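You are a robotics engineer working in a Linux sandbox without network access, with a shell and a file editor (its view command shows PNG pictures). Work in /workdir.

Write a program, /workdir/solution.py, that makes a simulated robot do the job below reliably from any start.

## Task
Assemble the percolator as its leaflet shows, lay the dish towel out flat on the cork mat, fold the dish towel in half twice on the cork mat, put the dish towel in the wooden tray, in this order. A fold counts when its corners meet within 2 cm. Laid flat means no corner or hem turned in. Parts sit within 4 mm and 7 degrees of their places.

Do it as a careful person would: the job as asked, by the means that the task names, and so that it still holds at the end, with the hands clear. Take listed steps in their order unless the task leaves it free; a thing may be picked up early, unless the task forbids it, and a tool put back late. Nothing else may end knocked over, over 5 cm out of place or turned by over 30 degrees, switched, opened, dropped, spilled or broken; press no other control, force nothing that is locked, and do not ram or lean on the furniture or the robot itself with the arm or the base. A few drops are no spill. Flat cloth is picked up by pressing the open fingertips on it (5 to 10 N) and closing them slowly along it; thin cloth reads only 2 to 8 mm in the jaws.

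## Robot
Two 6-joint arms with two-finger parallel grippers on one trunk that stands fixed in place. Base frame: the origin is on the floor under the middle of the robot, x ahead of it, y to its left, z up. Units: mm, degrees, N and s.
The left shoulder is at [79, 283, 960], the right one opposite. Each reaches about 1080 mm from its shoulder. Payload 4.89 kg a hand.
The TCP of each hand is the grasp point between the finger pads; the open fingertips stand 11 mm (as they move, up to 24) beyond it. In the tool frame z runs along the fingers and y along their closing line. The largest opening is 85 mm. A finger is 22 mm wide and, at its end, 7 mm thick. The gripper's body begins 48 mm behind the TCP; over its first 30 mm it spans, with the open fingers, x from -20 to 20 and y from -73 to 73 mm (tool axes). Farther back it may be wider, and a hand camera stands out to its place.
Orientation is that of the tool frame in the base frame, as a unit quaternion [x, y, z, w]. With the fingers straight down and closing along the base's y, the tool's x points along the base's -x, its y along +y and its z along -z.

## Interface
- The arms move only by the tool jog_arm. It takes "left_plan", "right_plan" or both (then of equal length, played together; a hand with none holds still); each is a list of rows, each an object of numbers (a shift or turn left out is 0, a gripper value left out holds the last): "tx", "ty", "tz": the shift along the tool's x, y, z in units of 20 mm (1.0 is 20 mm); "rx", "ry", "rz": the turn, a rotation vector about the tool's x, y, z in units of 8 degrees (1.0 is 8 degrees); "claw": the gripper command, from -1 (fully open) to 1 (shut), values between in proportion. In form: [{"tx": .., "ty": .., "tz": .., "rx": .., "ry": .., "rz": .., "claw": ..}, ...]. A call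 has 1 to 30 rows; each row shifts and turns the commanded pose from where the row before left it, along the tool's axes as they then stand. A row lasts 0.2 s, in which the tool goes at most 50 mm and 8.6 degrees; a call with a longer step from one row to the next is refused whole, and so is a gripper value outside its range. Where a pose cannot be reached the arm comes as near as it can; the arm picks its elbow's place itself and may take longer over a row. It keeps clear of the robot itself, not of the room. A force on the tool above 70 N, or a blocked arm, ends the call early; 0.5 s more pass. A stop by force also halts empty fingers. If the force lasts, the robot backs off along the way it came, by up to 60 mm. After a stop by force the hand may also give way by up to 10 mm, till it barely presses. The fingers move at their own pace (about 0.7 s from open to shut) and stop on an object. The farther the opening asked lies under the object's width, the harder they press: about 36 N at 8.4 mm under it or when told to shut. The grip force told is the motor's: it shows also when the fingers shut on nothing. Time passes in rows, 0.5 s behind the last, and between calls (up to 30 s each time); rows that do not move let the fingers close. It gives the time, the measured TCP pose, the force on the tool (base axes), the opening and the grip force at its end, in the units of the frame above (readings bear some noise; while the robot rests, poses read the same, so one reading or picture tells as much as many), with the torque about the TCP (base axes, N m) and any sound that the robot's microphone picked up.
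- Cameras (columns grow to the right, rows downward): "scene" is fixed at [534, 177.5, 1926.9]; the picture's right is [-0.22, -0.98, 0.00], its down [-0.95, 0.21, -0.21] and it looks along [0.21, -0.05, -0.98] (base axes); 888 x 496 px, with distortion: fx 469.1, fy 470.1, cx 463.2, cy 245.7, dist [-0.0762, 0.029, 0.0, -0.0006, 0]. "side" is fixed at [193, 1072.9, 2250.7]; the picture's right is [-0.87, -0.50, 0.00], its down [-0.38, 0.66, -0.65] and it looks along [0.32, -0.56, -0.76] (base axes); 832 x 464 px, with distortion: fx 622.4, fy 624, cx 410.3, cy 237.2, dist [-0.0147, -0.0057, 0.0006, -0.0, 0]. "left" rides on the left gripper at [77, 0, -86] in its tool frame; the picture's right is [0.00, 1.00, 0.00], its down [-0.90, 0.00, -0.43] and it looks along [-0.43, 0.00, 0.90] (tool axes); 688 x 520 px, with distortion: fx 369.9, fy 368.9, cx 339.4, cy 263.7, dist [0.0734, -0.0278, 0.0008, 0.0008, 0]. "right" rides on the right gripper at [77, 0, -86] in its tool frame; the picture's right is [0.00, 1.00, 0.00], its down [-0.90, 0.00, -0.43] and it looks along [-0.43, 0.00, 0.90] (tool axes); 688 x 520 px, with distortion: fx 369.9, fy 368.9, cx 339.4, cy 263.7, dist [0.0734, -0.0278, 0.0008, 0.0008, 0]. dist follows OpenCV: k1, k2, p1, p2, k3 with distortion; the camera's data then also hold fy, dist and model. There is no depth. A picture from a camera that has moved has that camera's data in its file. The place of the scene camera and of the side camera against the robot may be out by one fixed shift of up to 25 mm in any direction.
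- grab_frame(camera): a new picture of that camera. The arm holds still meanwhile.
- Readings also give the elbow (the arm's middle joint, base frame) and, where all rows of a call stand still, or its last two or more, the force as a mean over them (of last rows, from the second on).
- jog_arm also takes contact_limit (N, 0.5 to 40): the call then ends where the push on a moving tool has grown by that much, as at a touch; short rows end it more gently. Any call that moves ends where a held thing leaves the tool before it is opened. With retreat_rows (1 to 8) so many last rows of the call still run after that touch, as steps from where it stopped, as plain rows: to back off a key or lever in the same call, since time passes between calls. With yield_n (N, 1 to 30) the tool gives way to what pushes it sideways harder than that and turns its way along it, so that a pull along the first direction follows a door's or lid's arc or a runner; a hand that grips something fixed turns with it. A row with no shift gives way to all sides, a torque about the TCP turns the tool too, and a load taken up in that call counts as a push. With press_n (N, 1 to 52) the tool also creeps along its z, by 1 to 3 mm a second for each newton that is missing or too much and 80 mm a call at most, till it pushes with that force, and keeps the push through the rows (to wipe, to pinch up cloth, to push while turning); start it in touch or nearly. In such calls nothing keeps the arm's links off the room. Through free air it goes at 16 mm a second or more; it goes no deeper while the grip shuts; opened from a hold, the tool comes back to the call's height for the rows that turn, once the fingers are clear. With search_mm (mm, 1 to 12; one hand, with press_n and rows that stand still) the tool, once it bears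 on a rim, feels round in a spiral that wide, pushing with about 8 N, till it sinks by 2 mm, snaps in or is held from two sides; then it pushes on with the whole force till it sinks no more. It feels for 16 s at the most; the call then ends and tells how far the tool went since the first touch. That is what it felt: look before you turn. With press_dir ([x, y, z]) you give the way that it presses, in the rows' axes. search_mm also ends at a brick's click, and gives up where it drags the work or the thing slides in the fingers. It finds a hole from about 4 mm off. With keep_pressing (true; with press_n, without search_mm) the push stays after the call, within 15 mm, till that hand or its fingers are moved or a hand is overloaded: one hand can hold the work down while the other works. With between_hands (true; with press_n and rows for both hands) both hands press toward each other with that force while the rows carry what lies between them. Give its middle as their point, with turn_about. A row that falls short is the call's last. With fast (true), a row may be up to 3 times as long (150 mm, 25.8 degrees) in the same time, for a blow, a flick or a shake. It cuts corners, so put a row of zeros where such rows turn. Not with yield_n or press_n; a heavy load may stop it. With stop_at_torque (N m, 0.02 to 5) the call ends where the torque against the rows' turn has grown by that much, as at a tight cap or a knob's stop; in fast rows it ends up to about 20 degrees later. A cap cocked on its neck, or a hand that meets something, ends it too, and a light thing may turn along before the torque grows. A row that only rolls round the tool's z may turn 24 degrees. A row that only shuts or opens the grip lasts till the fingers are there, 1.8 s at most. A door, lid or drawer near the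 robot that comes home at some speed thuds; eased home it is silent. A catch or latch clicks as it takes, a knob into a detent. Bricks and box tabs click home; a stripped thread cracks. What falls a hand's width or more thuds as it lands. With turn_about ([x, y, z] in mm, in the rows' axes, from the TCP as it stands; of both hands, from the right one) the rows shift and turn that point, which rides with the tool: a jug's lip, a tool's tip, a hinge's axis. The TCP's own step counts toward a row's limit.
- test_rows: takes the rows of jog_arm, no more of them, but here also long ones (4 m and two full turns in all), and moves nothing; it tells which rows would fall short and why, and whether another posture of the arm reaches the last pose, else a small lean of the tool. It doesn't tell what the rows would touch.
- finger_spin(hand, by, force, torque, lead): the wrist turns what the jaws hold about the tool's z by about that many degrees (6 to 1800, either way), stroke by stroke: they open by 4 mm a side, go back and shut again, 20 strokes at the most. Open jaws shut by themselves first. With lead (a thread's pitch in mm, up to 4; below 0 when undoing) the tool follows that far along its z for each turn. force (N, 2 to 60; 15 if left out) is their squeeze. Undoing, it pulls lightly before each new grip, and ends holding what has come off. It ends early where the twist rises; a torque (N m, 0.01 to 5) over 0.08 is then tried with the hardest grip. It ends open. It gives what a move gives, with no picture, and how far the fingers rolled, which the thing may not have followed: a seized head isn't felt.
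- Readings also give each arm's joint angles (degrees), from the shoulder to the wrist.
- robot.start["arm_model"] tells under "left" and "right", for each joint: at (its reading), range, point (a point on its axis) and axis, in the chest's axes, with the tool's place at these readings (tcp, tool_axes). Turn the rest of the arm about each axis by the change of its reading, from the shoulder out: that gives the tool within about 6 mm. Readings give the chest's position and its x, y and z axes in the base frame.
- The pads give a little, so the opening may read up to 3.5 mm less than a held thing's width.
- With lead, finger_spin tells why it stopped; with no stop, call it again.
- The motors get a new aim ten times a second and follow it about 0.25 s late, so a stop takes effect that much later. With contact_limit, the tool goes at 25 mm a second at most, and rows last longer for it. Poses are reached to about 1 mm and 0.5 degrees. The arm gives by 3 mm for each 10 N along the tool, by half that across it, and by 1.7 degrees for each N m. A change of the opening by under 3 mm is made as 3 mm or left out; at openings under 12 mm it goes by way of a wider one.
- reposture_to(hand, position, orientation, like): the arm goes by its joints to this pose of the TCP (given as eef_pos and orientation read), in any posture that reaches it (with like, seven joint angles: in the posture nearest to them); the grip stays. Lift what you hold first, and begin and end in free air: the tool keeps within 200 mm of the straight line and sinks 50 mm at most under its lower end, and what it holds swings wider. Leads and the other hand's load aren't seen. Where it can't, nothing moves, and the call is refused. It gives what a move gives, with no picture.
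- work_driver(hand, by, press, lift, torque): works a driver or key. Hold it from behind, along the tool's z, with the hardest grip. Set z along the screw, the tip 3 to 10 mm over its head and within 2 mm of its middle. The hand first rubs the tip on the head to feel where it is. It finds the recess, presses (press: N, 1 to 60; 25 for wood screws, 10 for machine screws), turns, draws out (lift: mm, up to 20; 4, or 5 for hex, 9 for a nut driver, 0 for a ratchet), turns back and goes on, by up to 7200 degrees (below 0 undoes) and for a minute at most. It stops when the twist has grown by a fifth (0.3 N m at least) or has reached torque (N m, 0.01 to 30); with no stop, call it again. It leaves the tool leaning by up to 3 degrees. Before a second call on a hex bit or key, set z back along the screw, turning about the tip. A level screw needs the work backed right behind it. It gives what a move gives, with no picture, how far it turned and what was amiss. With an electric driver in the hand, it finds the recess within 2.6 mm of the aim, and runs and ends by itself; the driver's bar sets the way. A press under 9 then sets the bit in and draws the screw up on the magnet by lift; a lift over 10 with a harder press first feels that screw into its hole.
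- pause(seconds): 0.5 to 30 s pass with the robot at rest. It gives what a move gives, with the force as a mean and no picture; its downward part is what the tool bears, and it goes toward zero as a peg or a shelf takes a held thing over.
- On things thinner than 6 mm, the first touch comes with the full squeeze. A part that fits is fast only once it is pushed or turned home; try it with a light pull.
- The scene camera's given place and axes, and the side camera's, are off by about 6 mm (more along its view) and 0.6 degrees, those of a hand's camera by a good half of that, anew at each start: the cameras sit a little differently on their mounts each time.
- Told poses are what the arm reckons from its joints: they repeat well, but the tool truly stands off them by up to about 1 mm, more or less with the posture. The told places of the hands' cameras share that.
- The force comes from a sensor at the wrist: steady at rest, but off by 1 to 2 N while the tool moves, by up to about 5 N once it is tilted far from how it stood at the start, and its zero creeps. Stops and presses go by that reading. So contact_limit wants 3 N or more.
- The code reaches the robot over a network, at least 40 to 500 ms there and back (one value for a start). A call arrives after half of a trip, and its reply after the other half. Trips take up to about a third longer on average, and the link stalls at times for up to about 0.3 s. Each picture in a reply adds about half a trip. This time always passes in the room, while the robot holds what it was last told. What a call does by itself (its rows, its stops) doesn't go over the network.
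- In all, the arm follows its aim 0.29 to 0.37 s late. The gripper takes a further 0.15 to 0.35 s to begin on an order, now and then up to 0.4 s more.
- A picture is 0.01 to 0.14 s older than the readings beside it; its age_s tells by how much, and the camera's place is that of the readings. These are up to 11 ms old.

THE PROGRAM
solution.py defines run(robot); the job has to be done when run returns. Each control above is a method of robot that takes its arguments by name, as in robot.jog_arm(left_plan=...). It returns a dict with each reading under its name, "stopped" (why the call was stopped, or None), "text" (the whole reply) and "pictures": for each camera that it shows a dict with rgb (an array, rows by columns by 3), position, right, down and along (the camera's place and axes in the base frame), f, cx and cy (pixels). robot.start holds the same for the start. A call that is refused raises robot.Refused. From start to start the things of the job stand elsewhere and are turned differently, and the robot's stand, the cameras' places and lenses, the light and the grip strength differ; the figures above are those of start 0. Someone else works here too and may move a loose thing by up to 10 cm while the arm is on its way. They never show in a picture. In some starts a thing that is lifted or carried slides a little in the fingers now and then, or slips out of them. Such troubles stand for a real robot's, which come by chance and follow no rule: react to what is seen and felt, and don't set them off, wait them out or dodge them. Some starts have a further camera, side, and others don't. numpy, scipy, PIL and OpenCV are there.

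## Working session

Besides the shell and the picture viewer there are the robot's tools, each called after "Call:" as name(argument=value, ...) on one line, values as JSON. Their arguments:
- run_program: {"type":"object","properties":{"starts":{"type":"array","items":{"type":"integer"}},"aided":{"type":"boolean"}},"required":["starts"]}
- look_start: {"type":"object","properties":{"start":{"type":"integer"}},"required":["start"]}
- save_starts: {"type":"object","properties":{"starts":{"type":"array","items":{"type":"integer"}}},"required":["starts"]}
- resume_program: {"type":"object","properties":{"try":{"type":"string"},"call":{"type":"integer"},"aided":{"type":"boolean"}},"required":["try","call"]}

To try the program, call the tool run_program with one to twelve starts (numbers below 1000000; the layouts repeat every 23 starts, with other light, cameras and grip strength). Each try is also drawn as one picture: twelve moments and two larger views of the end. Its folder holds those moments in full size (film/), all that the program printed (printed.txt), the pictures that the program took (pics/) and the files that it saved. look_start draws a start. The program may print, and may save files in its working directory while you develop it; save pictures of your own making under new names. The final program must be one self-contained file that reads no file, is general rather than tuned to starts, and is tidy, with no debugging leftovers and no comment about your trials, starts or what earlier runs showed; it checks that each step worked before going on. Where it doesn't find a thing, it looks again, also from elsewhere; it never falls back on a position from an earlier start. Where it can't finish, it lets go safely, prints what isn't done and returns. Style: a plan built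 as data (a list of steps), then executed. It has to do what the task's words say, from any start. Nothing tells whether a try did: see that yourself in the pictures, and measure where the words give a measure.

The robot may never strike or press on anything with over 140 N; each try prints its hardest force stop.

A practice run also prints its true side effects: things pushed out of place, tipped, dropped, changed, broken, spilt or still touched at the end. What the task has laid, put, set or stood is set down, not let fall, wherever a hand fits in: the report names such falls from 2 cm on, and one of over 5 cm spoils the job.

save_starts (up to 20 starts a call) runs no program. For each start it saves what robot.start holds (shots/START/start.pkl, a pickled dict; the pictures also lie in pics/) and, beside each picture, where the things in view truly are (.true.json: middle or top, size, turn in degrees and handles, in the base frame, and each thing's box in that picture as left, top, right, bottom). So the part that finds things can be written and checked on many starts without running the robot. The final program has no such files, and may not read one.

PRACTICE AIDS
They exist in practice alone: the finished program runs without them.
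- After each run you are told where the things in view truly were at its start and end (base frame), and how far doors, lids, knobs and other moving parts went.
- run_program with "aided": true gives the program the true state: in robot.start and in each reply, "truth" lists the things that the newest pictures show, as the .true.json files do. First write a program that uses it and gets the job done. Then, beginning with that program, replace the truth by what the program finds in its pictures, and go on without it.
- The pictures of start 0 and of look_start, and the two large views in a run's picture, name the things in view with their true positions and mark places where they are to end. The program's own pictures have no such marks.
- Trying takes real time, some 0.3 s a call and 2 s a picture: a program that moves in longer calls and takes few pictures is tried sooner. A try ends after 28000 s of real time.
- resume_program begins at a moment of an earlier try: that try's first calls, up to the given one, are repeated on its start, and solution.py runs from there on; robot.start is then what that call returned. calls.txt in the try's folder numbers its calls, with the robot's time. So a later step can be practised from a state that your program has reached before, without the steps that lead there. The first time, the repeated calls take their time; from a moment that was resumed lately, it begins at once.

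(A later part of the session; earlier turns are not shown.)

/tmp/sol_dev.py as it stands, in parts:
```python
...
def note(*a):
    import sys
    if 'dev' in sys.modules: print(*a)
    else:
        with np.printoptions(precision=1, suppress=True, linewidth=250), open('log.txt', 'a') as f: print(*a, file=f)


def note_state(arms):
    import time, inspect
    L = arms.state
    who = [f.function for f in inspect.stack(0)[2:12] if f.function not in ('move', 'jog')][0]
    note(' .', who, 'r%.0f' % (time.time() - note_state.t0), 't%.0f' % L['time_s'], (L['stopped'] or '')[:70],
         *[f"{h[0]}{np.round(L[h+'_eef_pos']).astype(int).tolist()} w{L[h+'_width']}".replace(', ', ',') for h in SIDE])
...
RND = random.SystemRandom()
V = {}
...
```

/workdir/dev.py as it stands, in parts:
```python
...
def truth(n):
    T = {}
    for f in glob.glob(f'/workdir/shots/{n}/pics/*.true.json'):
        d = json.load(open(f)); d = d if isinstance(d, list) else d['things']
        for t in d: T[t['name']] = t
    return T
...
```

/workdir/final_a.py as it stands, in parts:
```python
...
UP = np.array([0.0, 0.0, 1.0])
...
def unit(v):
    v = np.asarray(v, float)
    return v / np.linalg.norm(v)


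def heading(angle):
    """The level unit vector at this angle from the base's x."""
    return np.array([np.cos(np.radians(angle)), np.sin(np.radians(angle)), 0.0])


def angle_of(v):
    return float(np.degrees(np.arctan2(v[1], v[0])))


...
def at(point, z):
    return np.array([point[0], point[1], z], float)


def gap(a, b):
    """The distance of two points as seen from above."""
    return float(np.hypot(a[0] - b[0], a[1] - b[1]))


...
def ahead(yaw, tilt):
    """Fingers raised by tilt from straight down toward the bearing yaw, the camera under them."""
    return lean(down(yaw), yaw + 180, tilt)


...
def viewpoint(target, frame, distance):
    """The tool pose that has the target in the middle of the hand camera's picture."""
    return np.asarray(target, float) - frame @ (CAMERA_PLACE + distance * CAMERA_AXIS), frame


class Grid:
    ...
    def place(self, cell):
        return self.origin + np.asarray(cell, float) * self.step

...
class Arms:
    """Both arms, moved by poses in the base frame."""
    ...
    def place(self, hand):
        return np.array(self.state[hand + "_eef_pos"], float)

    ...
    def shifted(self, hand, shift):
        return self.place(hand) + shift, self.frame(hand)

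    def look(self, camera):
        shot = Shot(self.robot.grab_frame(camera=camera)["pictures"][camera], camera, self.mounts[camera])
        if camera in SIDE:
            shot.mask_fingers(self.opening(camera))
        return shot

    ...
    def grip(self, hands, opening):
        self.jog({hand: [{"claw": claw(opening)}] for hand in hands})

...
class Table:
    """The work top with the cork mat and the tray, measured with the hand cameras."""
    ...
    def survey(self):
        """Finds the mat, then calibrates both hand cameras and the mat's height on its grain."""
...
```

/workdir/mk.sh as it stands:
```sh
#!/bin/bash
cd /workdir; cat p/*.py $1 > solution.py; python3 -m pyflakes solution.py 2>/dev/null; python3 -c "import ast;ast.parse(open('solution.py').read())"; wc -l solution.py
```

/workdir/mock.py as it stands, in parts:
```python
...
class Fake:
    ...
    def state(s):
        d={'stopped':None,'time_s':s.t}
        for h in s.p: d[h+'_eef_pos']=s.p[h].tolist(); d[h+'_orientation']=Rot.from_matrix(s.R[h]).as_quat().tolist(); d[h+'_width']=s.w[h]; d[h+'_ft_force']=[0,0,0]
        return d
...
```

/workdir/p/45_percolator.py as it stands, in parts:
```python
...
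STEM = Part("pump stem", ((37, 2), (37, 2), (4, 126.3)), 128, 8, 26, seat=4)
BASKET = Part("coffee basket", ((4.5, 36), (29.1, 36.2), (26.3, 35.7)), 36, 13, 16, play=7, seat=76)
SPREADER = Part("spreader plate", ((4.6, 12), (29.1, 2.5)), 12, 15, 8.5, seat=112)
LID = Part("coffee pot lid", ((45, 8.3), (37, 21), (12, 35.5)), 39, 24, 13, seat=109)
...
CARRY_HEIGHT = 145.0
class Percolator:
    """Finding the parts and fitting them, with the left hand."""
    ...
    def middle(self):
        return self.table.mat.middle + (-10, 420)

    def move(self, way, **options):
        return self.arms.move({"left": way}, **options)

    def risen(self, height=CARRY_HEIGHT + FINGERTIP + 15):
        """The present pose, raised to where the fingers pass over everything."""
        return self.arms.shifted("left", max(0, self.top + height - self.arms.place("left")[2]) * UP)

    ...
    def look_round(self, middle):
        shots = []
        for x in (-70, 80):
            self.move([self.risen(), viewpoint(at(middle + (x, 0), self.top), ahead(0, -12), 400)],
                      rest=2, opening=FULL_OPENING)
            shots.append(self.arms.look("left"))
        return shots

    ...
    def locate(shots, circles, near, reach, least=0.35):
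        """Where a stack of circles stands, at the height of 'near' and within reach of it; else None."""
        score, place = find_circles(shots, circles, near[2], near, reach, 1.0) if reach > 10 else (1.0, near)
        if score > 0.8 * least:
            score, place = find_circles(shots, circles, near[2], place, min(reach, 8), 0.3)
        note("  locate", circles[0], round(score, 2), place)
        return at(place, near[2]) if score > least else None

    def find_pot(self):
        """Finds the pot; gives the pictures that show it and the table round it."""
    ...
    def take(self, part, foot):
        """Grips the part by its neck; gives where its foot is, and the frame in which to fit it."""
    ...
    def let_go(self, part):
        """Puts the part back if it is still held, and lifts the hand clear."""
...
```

Call:
run_program(starts=[186,187,188,189,190,191,192,193,194,195,196,197])

```text
start 186: the program ran to its end; ended at 511 s after 238 calls; force stops 0; side effects: none; picture: runs/048_start186/film.png
truly, at the start (base frame, mm): coffee pot middle [930.0, 392.0, 797.0], turned 65.0 degrees; pump stem middle [697.0, 555.0, 804.0], turned 10.0 degrees; coffee basket middle [672.0, 450.0, 758.0], turned 102.0 degrees; spreader plate middle [793.0, 398.0, 746.0], turned -170.0 degrees; coffee pot lid middle [833.0, 560.0, 759.0], turned -136.0 degrees; dish towel middle [831.0, 94.0, 765.0], its own corners [[706.0, 59.0, 760.0], [794.0, 73.0, 745.0], [962.0, 106.0, 745.0], [770.0, 143.0, 750.0]], 19% lying open; cork mat top [810.0, 40.0, 744.0], turned -90.0 degrees; wooden tray top [790.0, -383.0, 746.0], turned -90.0 degrees
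truly, at the end (base frame, mm): coffee pot middle [930.0, 392.0, 797.0], turned 65.0 degrees; pump stem middle [926.0, 381.0, 808.0], turned 49.0 degrees; coffee basket middle [926.0, 381.0, 834.0], turned 87.0 degrees; spreader plate middle [926.0, 381.0, 858.0], turned -153.0 degrees; coffee pot lid middle [925.0, 383.0, 868.0], turned -67.0 degrees; dish towel middle [791.0, -374.0, 750.0], its own corners [[688.0, -307.0, 753.0], [685.0, -313.0, 752.0], [687.0, -315.0, 754.0], [693.0, -307.0, 747.0]], 26% lying open; cork mat top [810.0, 40.0, 744.0], turned -90.0 degrees; wooden tray top [790.0, -383.0, 746.0], turned -90.0 degrees; wooden tray middle [790.0, -383.0, 757.0], turned -90.0 degrees
The job is done.

start 187: the program ran to its end; ended at 503 s after 238 calls; force stops 0; side effects: none; picture: runs/048_start187/film.png
truly, at the start (base frame, mm): coffee pot middle [936.0, 387.0, 797.0], turned 5.0 degrees; pump stem middle [652.0, 421.0, 804.0], turned -82.0 degrees; coffee basket middle [737.0, 534.0, 758.0], turned 100.0 degrees; spreader plate middle [745.0, 384.0, 746.0], turned -94.0 degrees; coffee pot lid middle [851.0, 510.0, 759.0], turned 159.0 degrees; dish towel middle [794.0, 7.0, 770.0], its own corners [[665.0, 28.0, 749.0], [755.0, -4.0, 745.0], [913.0, 19.0, 745.0], [748.0, 23.0, 808.0]], 15% lying open; cork mat top [810.0, 40.0, 744.0], turned -90.0 degrees; wooden tray top [790.0, -383.0, 746.0], turned -90.0 degrees
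truly, at the end (base frame, mm): coffee pot middle [936.0, 387.0, 797.0], turned 5.0 degrees; pump stem middle [924.0, 386.0, 808.0], turned -68.0 degrees; coffee basket middle [924.0, 386.0, 834.0], turned 145.0 degrees; spreader plate middle [924.0, 386.0, 858.0], turned -89.0 degrees; coffee pot lid middle [925.0, 386.0, 868.0], turned -135.0 degrees; dish towel middle [788.0, -366.0, 753.0], its own corners [[687.0, -311.0, 758.0], [682.0, -315.0, 747.0], [683.0, -310.0, 748.0], [684.0, -311.0, 753.0]], 24% lying open; cork mat top [810.0, 40.0, 744.0], turned -90.0 degrees; wooden tray top [790.0, -383.0, 746.0], turned -90.0 degrees; wooden tray middle [790.0, -383.0, 757.0], turned -90.0 degrees
The job is done.

start 188: the program ran to its end; ended at 441 s after 221 calls; force stops 0; side effects: none; picture: runs/048_start188/film.png
truly, at the start (base frame, mm): coffee pot middle [943.0, 397.0, 797.0], turned 62.0 degrees; pump stem middle [687.0, 482.0, 804.0], turned 20.0 degrees; coffee basket middle [695.0, 328.0, 758.0], turned -116.0 degrees; spreader plate middle [787.0, 323.0, 746.0], turned 159.0 degrees; coffee pot lid middle [802.0, 436.0, 759.0], turned -175.0 degrees; dish towel middle [849.0, -33.0, 767.0], its own corners [[723.0, -51.0, 745.0], [824.0, -51.0, 747.0], [1021.0, -33.0, 745.0], [833.0, -127.0, 745.0]], 21% lying open; cork mat top [810.0, -10.0, 744.0], turned -90.0 degrees; wooden tray top [790.0, -433.0, 746.0], turned -90.0 degrees
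truly, at the end (base frame, mm): coffee pot middle [943.0, 397.0, 797.0], turned 62.0 degrees; pump stem middle [936.0, 386.0, 808.0], turned 47.0 degrees; coffee basket middle [936.0, 386.0, 834.0], turned -125.0 degrees; spreader plate middle [936.0, 386.0, 858.0], turned 143.0 degrees; coffee pot lid middle [938.0, 386.0, 868.0], turned -148.0 degrees; dish towel middle [791.0, -421.0, 751.0], its own corners [[688.0, -369.0, 762.0], [682.0, -368.0, 747.0], [682.0, -359.0, 747.0], [687.0, -365.0, 752.0]], 26% lying open; cork mat top [810.0, -10.0, 744.0], turned -90.0 degrees; wooden tray top [790.0, -433.0, 746.0], turned -90.0 degrees; wooden tray middle [790.0, -433.0, 757.0], turned -90.0 degrees
The job is done.

start 189: the program ran to its end; ended at 471 s after 245 calls; force stops 0; side effects: none; picture: runs/048_start189/film.png
truly, at the start (base frame, mm): coffee pot middle [945.0, 302.0, 797.0], turned -83.0 degrees; pump stem middle [682.0, 471.0, 804.0], turned -143.0 degrees; coffee basket middle [662.0, 360.0, 758.0], turned 142.0 degrees; spreader plate middle [799.0, 358.0, 746.0], turned 84.0 degrees; coffee pot lid middle [943.0, 461.0, 759.0], turned 109.0 degrees; dish towel middle [814.0, -64.0, 769.0], its own corners [[711.0, 2.0, 751.0], [782.0, -65.0, 745.0], [949.0, -107.0, 747.0], [780.0, -33.0, 805.0]], 17% lying open; cork mat top [810.0, -10.0, 744.0], turned -90.0 degrees; wooden tray top [790.0, -433.0, 746.0], turned -90.0 degrees
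truly, at the end (base frame, mm): coffee pot middle [945.0, 302.0, 797.0], turned -83.0 degrees; pump stem middle [944.0, 313.0, 808.0], turned -109.0 degrees; coffee basket middle [944.0, 313.0, 834.0], turned 142.0 degrees; spreader plate middle [943.0, 313.0, 858.0], turned 103.0 degrees; coffee pot lid middle [944.0, 313.0, 868.0], turned 175.0 degrees; dish towel middle [789.0, -417.0, 752.0], its own corners [[685.0, -363.0, 754.0], [681.0, -363.0, 747.0], [681.0, -358.0, 748.0], [683.0, -363.0, 753.0]], 25% lying open; cork mat top [810.0, -10.0, 744.0], turned -90.0 degrees; wooden tray top [790.0, -433.0, 746.0], turned -90.0 degrees; wooden tray middle [790.0, -433.0, 757.0], turned -90.0 degrees
Could not fit the coffee basket: the coffee basket is no longer where it was seen.
The job is done.

start 190: the program ran to its end; ended at 439 s after 229 calls; force stops 0; side effects: none; picture: runs/048_start190/film.png
truly, at the start (base frame, mm): coffee pot middle [900.0, 437.0, 797.0], turned -101.0 degrees; pump stem middle [676.0, 581.0, 804.0], turned -84.0 degrees; coffee basket middle [639.0, 445.0, 758.0], turned -157.0 degrees; spreader plate middle [767.0, 464.0, 746.0], turned -75.0 degrees; coffee pot lid middle [815.0, 592.0, 759.0], turned -112.0 degrees; dish towel middle [844.0, 106.0, 765.0], its own corners [[732.0, 153.0, 745.0], [829.0, 112.0, 746.0], [974.0, 81.0, 747.0], [798.0, 33.0, 745.0]], 19% lying open; cork mat top [810.0, 90.0, 744.0], turned -90.0 degrees; wooden tray top [790.0, -333.0, 746.0], turned -90.0 degrees
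truly, at the end (base frame, mm): coffee pot middle [900.0, 437.0, 797.0], turned -101.0 degrees; pump stem middle [902.0, 447.0, 808.0], turned -41.0 degrees; coffee basket middle [902.0, 447.0, 834.0], turned -147.0 degrees; spreader plate middle [902.0, 447.0, 858.0], turned -57.0 degrees; coffee pot lid middle [902.0, 448.0, 868.0], turned -41.0 degrees; dish towel middle [791.0, -347.0, 752.0], its own corners [[687.0, -404.0, 755.0], [684.0, -403.0, 747.0], [684.0, -407.0, 751.0], [686.0, -405.0, 753.0]], 25% lying open; cork mat top [810.0, 90.0, 744.0], turned -90.0 degrees; wooden tray top [790.0, -333.0, 746.0], turned -90.0 degrees; wooden tray middle [790.0, -333.0, 757.0], turned -90.0 degrees
The job is done.

start 191: the program ran to its end; ended at 445 s after 234 calls; force stops 0; side effects: none; picture: runs/048_start191/film.png
truly, at the start (base frame, mm): coffee pot middle [907.0, 400.0, 797.0], turned -8.0 degrees; pump stem middle [657.0, 534.0, 804.0], turned 176.0 degrees; coffee basket middle [661.0, 424.0, 758.0], turned -71.0 degrees; spreader plate middle [770.0, 367.0, 746.0], turned 45.0 degrees; coffee pot lid middle [815.0, 577.0, 759.0], turned 160.0 degrees; dish towel middle [846.0, 116.0, 768.0], its own corners [[718.0, 93.0, 747.0], [821.0, 95.0, 745.0], [985.0, 114.0, 745.0], [822.0, 55.0, 745.0]], 19% lying open; cork mat top [810.0, 40.0, 744.0], turned -90.0 degrees; wooden tray top [790.0, -383.0, 746.0], turned -90.0 degrees
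truly, at the end (base frame, mm): coffee pot middle [907.0, 400.0, 797.0], turned -8.0 degrees; pump stem middle [895.0, 402.0, 808.0], turned -145.0 degrees; coffee basket middle [895.0, 402.0, 834.0], turned -58.0 degrees; spreader plate middle [894.0, 402.0, 858.0], turned 33.0 degrees; coffee pot lid middle [896.0, 401.0, 868.0], turned -127.0 degrees; dish towel middle [788.0, -372.0, 750.0], its own corners [[682.0, -306.0, 749.0], [685.0, -310.0, 751.0], [687.0, -310.0, 753.0], [682.0, -308.0, 747.0]], 26% lying open; cork mat top [810.0, 40.0, 744.0], turned -90.0 degrees; wooden tray top [790.0, -383.0, 746.0], turned -90.0 degrees; wooden tray middle [790.0, -383.0, 757.0], turned -90.0 degrees
Could not fit the pump stem: the pump stem is no longer where it was seen.
The job is done.

start 192: the program ran to its end; ended at 668 s after 277 calls; force stops 0; side effects: none; picture: runs/048_start192/film.png
truly, at the start (base frame, mm): coffee pot middle [930.0, 506.0, 797.0], turned 98.0 degrees; pump stem middle [640.0, 559.0, 804.0], turned 67.0 degrees; coffee basket middle [625.0, 428.0, 758.0], turned 107.0 degrees; spreader plate middle [761.0, 447.0, 746.0], turned 117.0 degrees; coffee pot lid middle [767.0, 607.0, 759.0], turned 120.0 degrees; dish towel middle [803.0, 45.0, 768.0], its own corners [[675.0, 40.0, 762.0], [774.0, 29.0, 755.0], [961.0, 14.0, 750.0], [798.0, -50.0, 745.0]], 20% lying open; cork mat top [810.0, 90.0, 744.0], turned -90.0 degrees; wooden tray top [790.0, -333.0, 746.0], turned -90.0 degrees; wooden tray middle [790.0, -333.0, 757.0], turned -90.0 degrees
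truly, at the end (base frame, mm): coffee pot middle [931.0, 505.0, 797.0], turned 96.0 degrees; pump stem middle [934.0, 493.0, 808.0], turned 119.0 degrees; coffee basket middle [935.0, 494.0, 834.0], turned 112.0 degrees; spreader plate middle [935.0, 493.0, 858.0], turned 125.0 degrees; coffee pot lid middle [933.0, 494.0, 868.0], turned 168.0 degrees; dish towel middle [789.0, -338.0, 750.0], its own corners [[684.0, -404.0, 750.0], [686.0, -401.0, 758.0], [688.0, -403.0, 758.0], [685.0, -399.0, 747.0]], 26% lying open; cork mat top [810.0, 90.0, 744.0], turned -90.0 degrees; wooden tray top [790.0, -333.0, 746.0], turned -90.0 degrees; wooden tray middle [790.0, -333.0, 757.0], turned -90.0 degrees
Could not lay the dish towel out flat on the cork mat: no corner of a flap lies free.
The job is done.

start 193: the program ran to its end; ended at 456 s after 238 calls; force stops 0; side effects: none; picture: runs/048_start193/film.png
truly, at the start (base frame, mm): coffee pot middle [903.0, 345.0, 797.0], turned -7.0 degrees; pump stem middle [661.0, 485.0, 804.0], turned -21.0 degrees; coffee basket middle [664.0, 331.0, 758.0], turned -50.0 degrees; spreader plate middle [762.0, 335.0, 746.0], turned 112.0 degrees; coffee pot lid middle [873.0, 476.0, 759.0], turned -108.0 degrees; dish towel middle [829.0, -75.0, 769.0], its own corners [[714.0, -47.0, 745.0], [814.0, -79.0, 752.0], [969.0, -115.0, 746.0], [810.0, -158.0, 745.0]], 19% lying open; cork mat top [810.0, -10.0, 744.0], turned -90.0 degrees; wooden tray top [790.0, -433.0, 746.0], turned -90.0 degrees
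truly, at the end (base frame, mm): coffee pot middle [903.0, 345.0, 797.0], turned -7.0 degrees; pump stem middle [891.0, 348.0, 808.0], turned 14.0 degrees; coffee basket middle [891.0, 348.0, 834.0], turned -49.0 degrees; spreader plate middle [891.0, 348.0, 858.0], turned 116.0 degrees; coffee pot lid middle [892.0, 346.0, 868.0], turned -22.0 degrees; dish towel middle [790.0, -418.0, 751.0], its own corners [[688.0, -361.0, 757.0], [683.0, -368.0, 747.0], [683.0, -360.0, 748.0], [685.0, -359.0, 753.0]], 25% lying open; cork mat top [810.0, -10.0, 744.0], turned -90.0 degrees; wooden tray top [790.0, -433.0, 746.0], turned -90.0 degrees; wooden tray middle [790.0, -433.0, 757.0], turned -90.0 degrees
The job is done.

start 194: the program ran to its end; ended at 571 s after 275 calls; force stops 0; side effects: none; picture: runs/048_start194/film.png
truly, at the start (base frame, mm): coffee pot middle [936.0, 398.0, 797.0], turned -148.0 degrees; pump stem middle [664.0, 463.0, 804.0], turned -159.0 degrees; coffee basket middle [772.0, 534.0, 758.0], turned -158.0 degrees; spreader plate middle [678.0, 348.0, 746.0], turned 71.0 degrees; coffee pot lid middle [789.0, 417.0, 759.0], turned -177.0 degrees; dish towel middle [833.0, 55.0, 766.0], its own corners [[706.0, 19.0, 745.0], [811.0, 37.0, 745.0], [981.0, 49.0, 745.0], [867.0, 104.0, 745.0]], 18% lying open; cork mat top [810.0, -10.0, 744.0], turned -90.0 degrees; wooden tray top [790.0, -433.0, 746.0], turned -90.0 degrees
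truly, at the end (base frame, mm): coffee pot middle [936.0, 398.0, 797.0], turned -148.0 degrees; pump stem middle [946.0, 404.0, 808.0], turned -139.0 degrees; coffee basket middle [946.0, 404.0, 834.0], turned -113.0 degrees; spreader plate middle [946.0, 404.0, 858.0], turned 67.0 degrees; coffee pot lid middle [945.0, 404.0, 868.0], turned -164.0 degrees; dish towel middle [787.0, -418.0, 752.0], its own corners [[685.0, -363.0, 756.0], [682.0, -363.0, 747.0], [683.0, -357.0, 747.0], [681.0, -363.0, 754.0]], 25% lying open; cork mat top [810.0, -10.0, 744.0], turned -90.0 degrees; wooden tray top [790.0, -433.0, 746.0], turned -90.0 degrees; wooden tray middle [790.0, -433.0, 757.0], turned -90.0 degrees
Could not lay the dish towel out flat on the cork mat: the towel's near hem does not lie open.
The job is done.

start 195: the program ran to its end; ended at 178 s after 103 calls; force stops 0; side effects: none; picture: runs/048_start195/film.png
truly, at the start (base frame, mm): coffee pot middle [918.0, 437.0, 797.0], turned 87.0 degrees; pump stem middle [661.0, 491.0, 804.0], turned -82.0 degrees; coffee basket middle [669.0, 351.0, 758.0], turned 126.0 degrees; spreader plate middle [775.0, 357.0, 746.0], turned -79.0 degrees; coffee pot lid middle [787.0, 477.0, 759.0], turned 50.0 degrees; dish towel middle [812.0, -35.0, 767.0], its own corners [[683.0, -23.0, 754.0], [784.0, -34.0, 745.0], [950.0, -41.0, 747.0], [787.0, -86.0, 782.0]], 20% lying open; cork mat top [810.0, -10.0, 744.0], turned -90.0 degrees; wooden tray top [790.0, -433.0, 746.0], turned -90.0 degrees
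truly, at the end (base frame, mm): coffee pot middle [918.0, 437.0, 797.0], turned 87.0 degrees; pump stem middle [711.0, 508.0, 812.0], turned -88.0 degrees; coffee basket middle [669.0, 351.0, 758.0], turned 126.0 degrees; spreader plate middle [775.0, 357.0, 746.0], turned -79.0 degrees; coffee pot lid middle [787.0, 477.0, 759.0], turned 50.0 degrees; dish towel middle [812.0, -35.0, 767.0], its own corners [[683.0, -23.0, 754.0], [784.0, -34.0, 745.0], [950.0, -41.0, 747.0], [787.0, -86.0, 782.0]], 20% lying open; cork mat top [810.0, -10.0, 744.0], turned -90.0 degrees; wooden tray top [790.0, -433.0, 746.0], turned -90.0 degrees; wooden tray middle [790.0, -433.0, 757.0], turned -90.0 degrees; percolator leaflet middle [1133.0, 181.0, 873.0], turned -87.0 degrees
Could not fit the pump stem: the pump stem slipped out of the fingers.
Could not fit the pump stem: the pump stem was not found.
Could not fit the pump stem: the pump stem was not found.
Could not fit the pump stem: the pump stem was not found.
Could not fit the pump stem: the pump stem was not found.
Could not fit the pump stem: the pump stem was not found.
Could not fit the pump stem: the pump stem was not found.
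Could not fit the pump stem: the pump stem was not found.
Not done: fit the pump stem; fit the coffee basket; fit the spreader plate; fit the coffee pot lid; lay the dish towel out flat on the cork mat; fold the dish towel in half; fold the dish towel in half again; put the dish towel in the wooden tray

start 196: the program ran to its end; ended at 455 s after 236 calls; force stops 0; side effects: none; picture: runs/048_start196/film.png
truly, at the start (base frame, mm): coffee pot middle [929.0, 339.0, 797.0], turned -35.0 degrees; pump stem middle [627.0, 490.0, 804.0], turned 150.0 degrees; coffee basket middle [677.0, 357.0, 758.0], turned 164.0 degrees; spreader plate middle [771.0, 349.0, 746.0], turned -56.0 degrees; coffee pot lid middle [807.0, 512.0, 759.0], turned -106.0 degrees; dish towel middle [825.0, -29.0, 770.0], its own corners [[702.0, 0.0, 746.0], [800.0, -46.0, 746.0], [954.0, -68.0, 747.0], [772.0, -41.0, 803.0]], 18% lying open; cork mat top [810.0, -10.0, 744.0], turned -90.0 degrees; wooden tray top [790.0, -433.0, 746.0], turned -90.0 degrees
truly, at the end (base frame, mm): coffee pot middle [929.0, 339.0, 797.0], turned -35.0 degrees; pump stem middle [921.0, 345.0, 808.0], turned 179.0 degrees; coffee basket middle [921.0, 345.0, 834.0], turned 170.0 degrees; spreader plate middle [921.0, 345.0, 858.0], turned -51.0 degrees; coffee pot lid middle [919.0, 345.0, 868.0], turned -46.0 degrees; dish towel middle [791.0, -418.0, 752.0], its own corners [[689.0, -360.0, 754.0], [685.0, -369.0, 747.0], [686.0, -362.0, 747.0], [685.0, -361.0, 749.0]], 24% lying open; cork mat top [810.0, -10.0, 744.0], turned -90.0 degrees; wooden tray top [790.0, -433.0, 746.0], turned -90.0 degrees; wooden tray middle [790.0, -433.0, 757.0], turned -90.0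 degrees
The job is done.

start 197: the program ran to its end; ended at 558 s after 247 calls; force stops 0; side effects: none; picture: runs/048_start197/film.png
truly, at the start (base frame, mm): coffee pot middle [922.0, 369.0, 797.0], turned -37.0 degrees; pump stem middle [682.0, 469.0, 804.0], turned -139.0 degrees; coffee basket middle [657.0, 360.0, 758.0], turned -56.0 degrees; spreader plate middle [783.0, 362.0, 746.0], turned -99.0 degrees; coffee pot lid middle [814.0, 513.0, 759.0], turned 93.0 degrees; dish towel middle [805.0, 20.0, 765.0], its own corners [[667.0, 53.0, 749.0], [764.0, 37.0, 745.0], [933.0, 13.0, 747.0], [764.0, 4.0, 804.0]], 21% lying open; cork mat top [810.0, -10.0, 744.0], turned -90.0 degrees; wooden tray top [790.0, -433.0, 746.0], turned -90.0 degrees
truly, at the end (base frame, mm): coffee pot middle [922.0, 369.0, 797.0], turned -37.0 degrees; pump stem middle [913.0, 376.0, 808.0], turned -111.0 degrees; coffee basket middle [912.0, 376.0, 834.0], turned -58.0 degrees; spreader plate middle [913.0, 376.0, 858.0], turned -105.0 degrees; coffee pot lid middle [913.0, 376.0, 868.0], turned 153.0 degrees; dish towel middle [790.0, -417.0, 752.0], its own corners [[686.0, -361.0, 753.0], [685.0, -368.0, 747.0], [685.0, -360.0, 747.0], [684.0, -359.0, 751.0]], 25% lying open; cork mat top [810.0, -10.0, 744.0], turned -90.0 degrees; wooden tray top [790.0, -433.0, 746.0], turned -90.0 degrees; wooden tray middle [790.0, -433.0, 757.0], turned -90.0 degrees
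The job is done.
```

View /workdir/runs/048_start195/film.png

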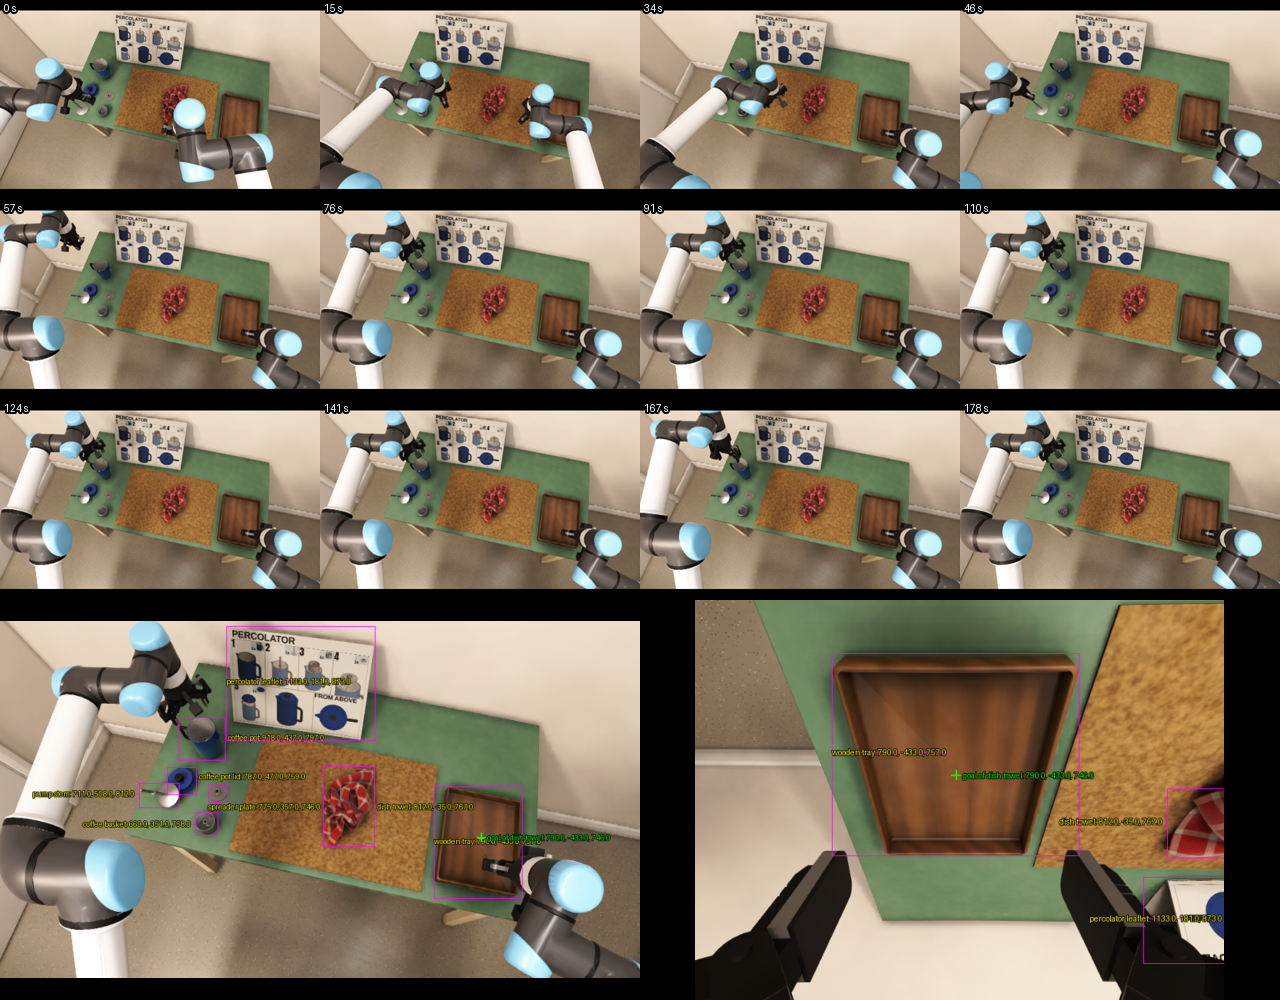

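```bash
cd /workdir && ls runs/048_start195/pics/*.png | xargs -n1 basename | tr '\n' ' '; sed -n 22,50p runs/048_start195/calls.txt | tr '\n' ';'; ls runs/048_start195 runs/048_start195/film
```

```text
000_left.png 000_right.png 000_scene.png 000_side.png 002_left.png 003_right.png 006_left.png 007_right.png 010_left.png 011_right.png 013_left.png 014_right.png 017_left.png 018_right.png 021_left.png 022_right.png 025_right.png 027_left.png 030_left.png 032_left.png 045_left.png 047_left.png 050_left.png 052_left.png 057_left.png 060_left.png 062_left.png 065_left.png 070_left.png 072_left.png 075_left.png 077_left.png 082_left.png 085_left.png 087_left.png 090_left.png 094_left.png 097_left.png 099_left.png 102_left.png 106_left.png 109_left.png 111_left.png 114_left.png 118_left.png 121_left.png 123_left.png 125_left.png 22 38.3 s grab_frame;23 40.6 s jog_arm;24 41.0 s grab_frame;25 45.5 s jog_arm;26 45.9 s grab_frame;27 47.6 s jog_arm;28 49.9 s jog_arm;29 51.6 s jog_arm;30 54.5 s jog_arm;31 57.0 s jog_arm;32 59.2 s jog_arm;33 60.3 s jog_arm;34 62.9 s jog_arm;35 63.3 s grab_frame;36 65.6 s jog_arm;37 65.9 s grab_frame;38 69.9 s jog_arm;39 70.2 s grab_frame;40 74.2 s jog_arm;41 74.5 s grab_frame;42 76.0 s jog_arm;43 77.1 s jog_arm;44 79.9 s jog_arm;45 80.3 s grab_frame;46 82.6 s jog_arm;47 83.0 s grab_frame;48 86.8 s jog_arm;49 87.2 s grab_frame;50 91.0 s jog_arm;runs/048_start195:
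calls.txt
film
film.png
pics
printed.txt
solution.py

runs/048_start195/film:
00_0s.png
01_15s.png
02_34s.png
03_46s.png
04_57s.png
05_76s.png
06_91s.png
07_110s.png
08_124s.png
09_141s.png
10_167s.png
11_178s.png
```

```bash
cd /workdir && python3 - <<'EOF'
from PIL import Image
a=[Image.open(f'runs/048_start195/pics/{n}_left.png') for n in ('045','047')]
im=Image.new('RGB',(688*2,520)); [im.paste(x,(688*i,0)) for i,x in enumerate(a)]; im.save('v/m.png')
EOF
```

```text
(no output)
```

View /workdir/v/m.png

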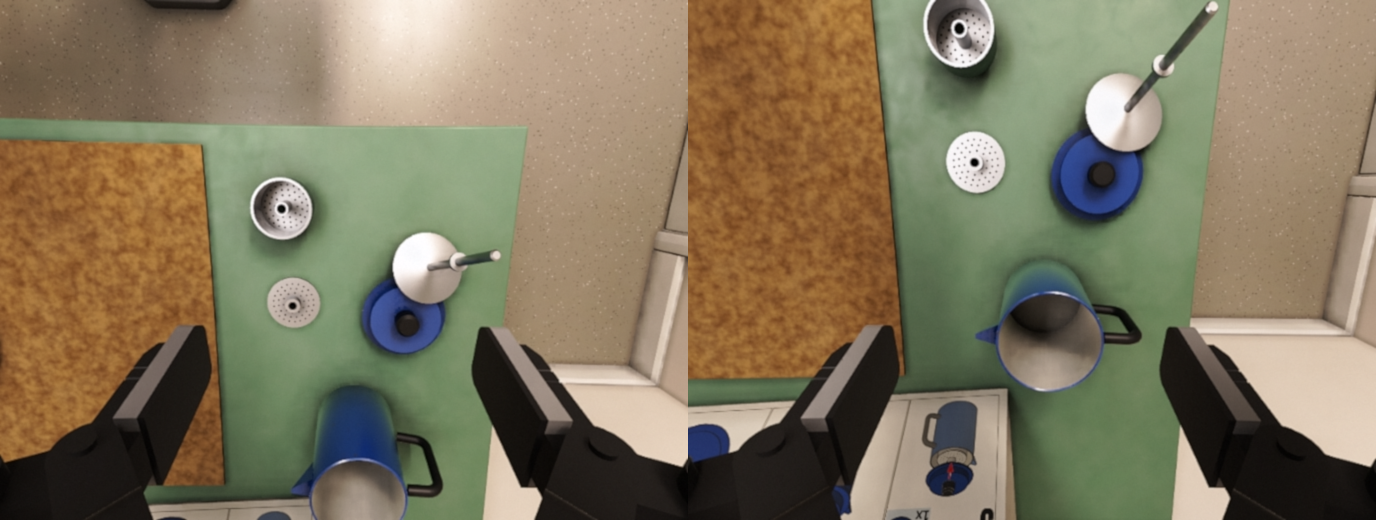

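```bash
cd /workdir && cat > t_end.py <<'EOF'
import sys,glob,cv2,numpy as np
ims=[]
for r in sys.argv[1:]:
    f=sorted(glob.glob(f'runs/{r}/pics/*_right.png'))[-1]; im=cv2.imread(f)
    red=(im[...,2].astype(int)>2.2*im[...,1])&(im[...,2]>70); ys,xs=np.nonzero(cv2.morphologyEx(red.astype(np.uint8),cv2.MORPH_OPEN,np.ones((5,5))))
    cy,cx=int(np.median(ys)),int(np.median(xs)); im=cv2.copyMakeBorder(im,200,200,200,200,0)
    ims.append(cv2.resize(im[cy+200-90:cy+200+90,cx+200-115:cx+200+115],None,fx=2.6,fy=2.6,interpolation=cv2.INTER_CUBIC))
cv2.imwrite('v/m.png',np.hstack(ims))
EOF
python3 t_end.py 048_start188 048_start187
```

```text
(no output)
```

View /workdir/v/m.png

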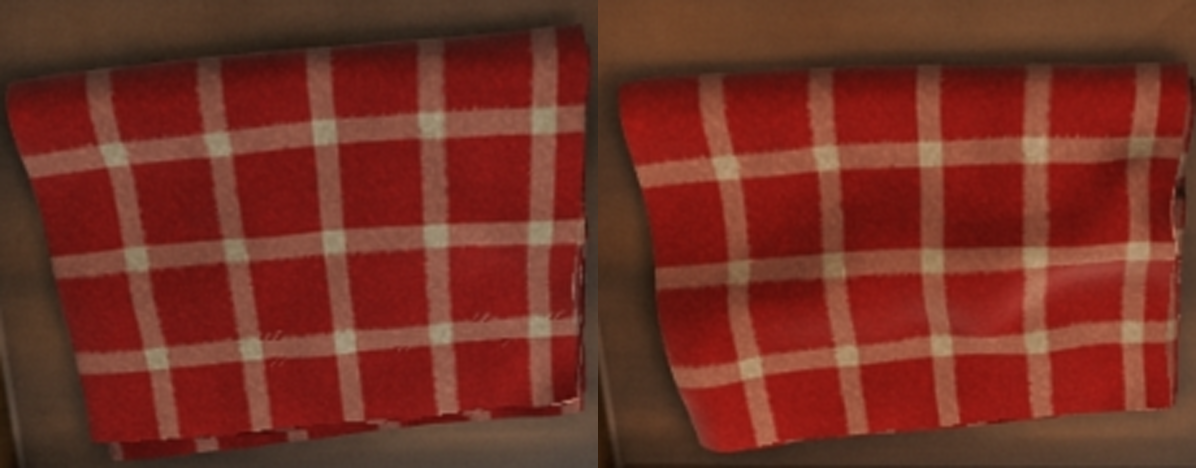

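```bash
cd /workdir && python3 - <<'EOF'
from dev import *
T=truth(0)
for n in ('pump stem','coffee basket','coffee pot lid'): print(T[n])
EOF
cat > x/d1.py <<'EOF'
V.update(limit=1000)

def true_part(arms, part):
    return next((t for t in arms.state.get('truth', []) if t['name'] == part.name), None)

def run(robot):
    import json
    arms = Arms(robot); table = Table(arms); table.survey(); P = Percolator(arms, table)
    alive = [STEM, STEM, BASKET, BASKET, SPREADER, LID]
    while alive and _t.time() - note_state.t0 < V['limit']:
        part = RND.choice(alive)
        try:
            shots = P.find_pot()
            foot = P.locate(shots, part.circles, at(P.middle, P.top), 260, 0.55)
            if foot is None or gap(foot, P.pot) < 50:
                note("LOST", part.name, json.dumps(true_part(arms, part)))
                alive = [p for p in alive if p is not part]; continue
            foot, frame = P.take(part, foot)
            offset = (foot - arms.place("left")) @ arms.frame("left")
            top = arms.shifted("left", (P.top + CARRY_HEIGHT - foot[2]) * UP)
            far = RND.choice([15, 30, 45, 60, 80]); way = heading(angle_of(P.pot + (0, 80, 0) - foot) + RND.uniform(-50, 50))
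            if foot[0] > 830 or foot[1] > table.mat.middle[1] + 570: way = at(unit(P.middle - (60, 0) - foot[:2]), 0)
            P.move([top, (top[0] + far * way, top[1])], pace=35, ramp=3, rest=1)
            P.way_back = []
            arms.grip(["left"], part.neck + 8)
            P.move(arms.shifted("left", 10 * UP), rest=3)
            shots = P.look_round(P.middle)
            t = true_part(arms, part)
            note("DROP", part.name, far, len(getattr(robot, 'x', [])), json.dumps(t))
            if t is None or t['tilt'] > 2 or t['foot_top_z'][0] > 745:
                alive = [p for p in alive if p is not part]
                note("ASKEW", part.name, json.dumps([s.told_place.round(1).tolist() for s in shots]))
                if t is not None:
                    for yaw in (-40, 40):
                        P.move([P.risen(), viewpoint(at(t['centre'], P.top + 30), ahead(yaw, 0), 290)], rest=2)
                        s = arms.look("left"); note("CLOSE", part.name, json.dumps(s.told_place.round(1).tolist()))
        except Trouble as e:
            note("TROUBLE", e)
            try: P.let_go(part)
            except Trouble as e: note("TROUBLE2", e); return
EOF
./mk.sh x/d1.py
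```

```text
{'name': 'pump stem', 'centre': [707.0, 452.0, 804.0], 'size': [74.0, 74.0, 128.0], 'yaw': -167.0, 'tilt': 0, 'foot_top_z': [740.0, 868.0], 'box': [385, 241, 445, 329]}
{'name': 'coffee basket', 'centre': [647.0, 350.0, 758.0], 'size': [58.0, 58.0, 36.0], 'yaw': 124.0, 'tilt': 0, 'foot_top_z': [740.0, 776.0], 'box': [307, 198, 359, 256]}
{'name': 'coffee pot lid', 'centre': [830.0, 506.0, 759.0], 'size': [90.0, 90.0, 39.0], 'yaw': 168.0, 'tilt': 0, 'foot_top_z': [740.0, 779.0], 'box': [414, 321, 467, 378]}
1775 solution.py
```

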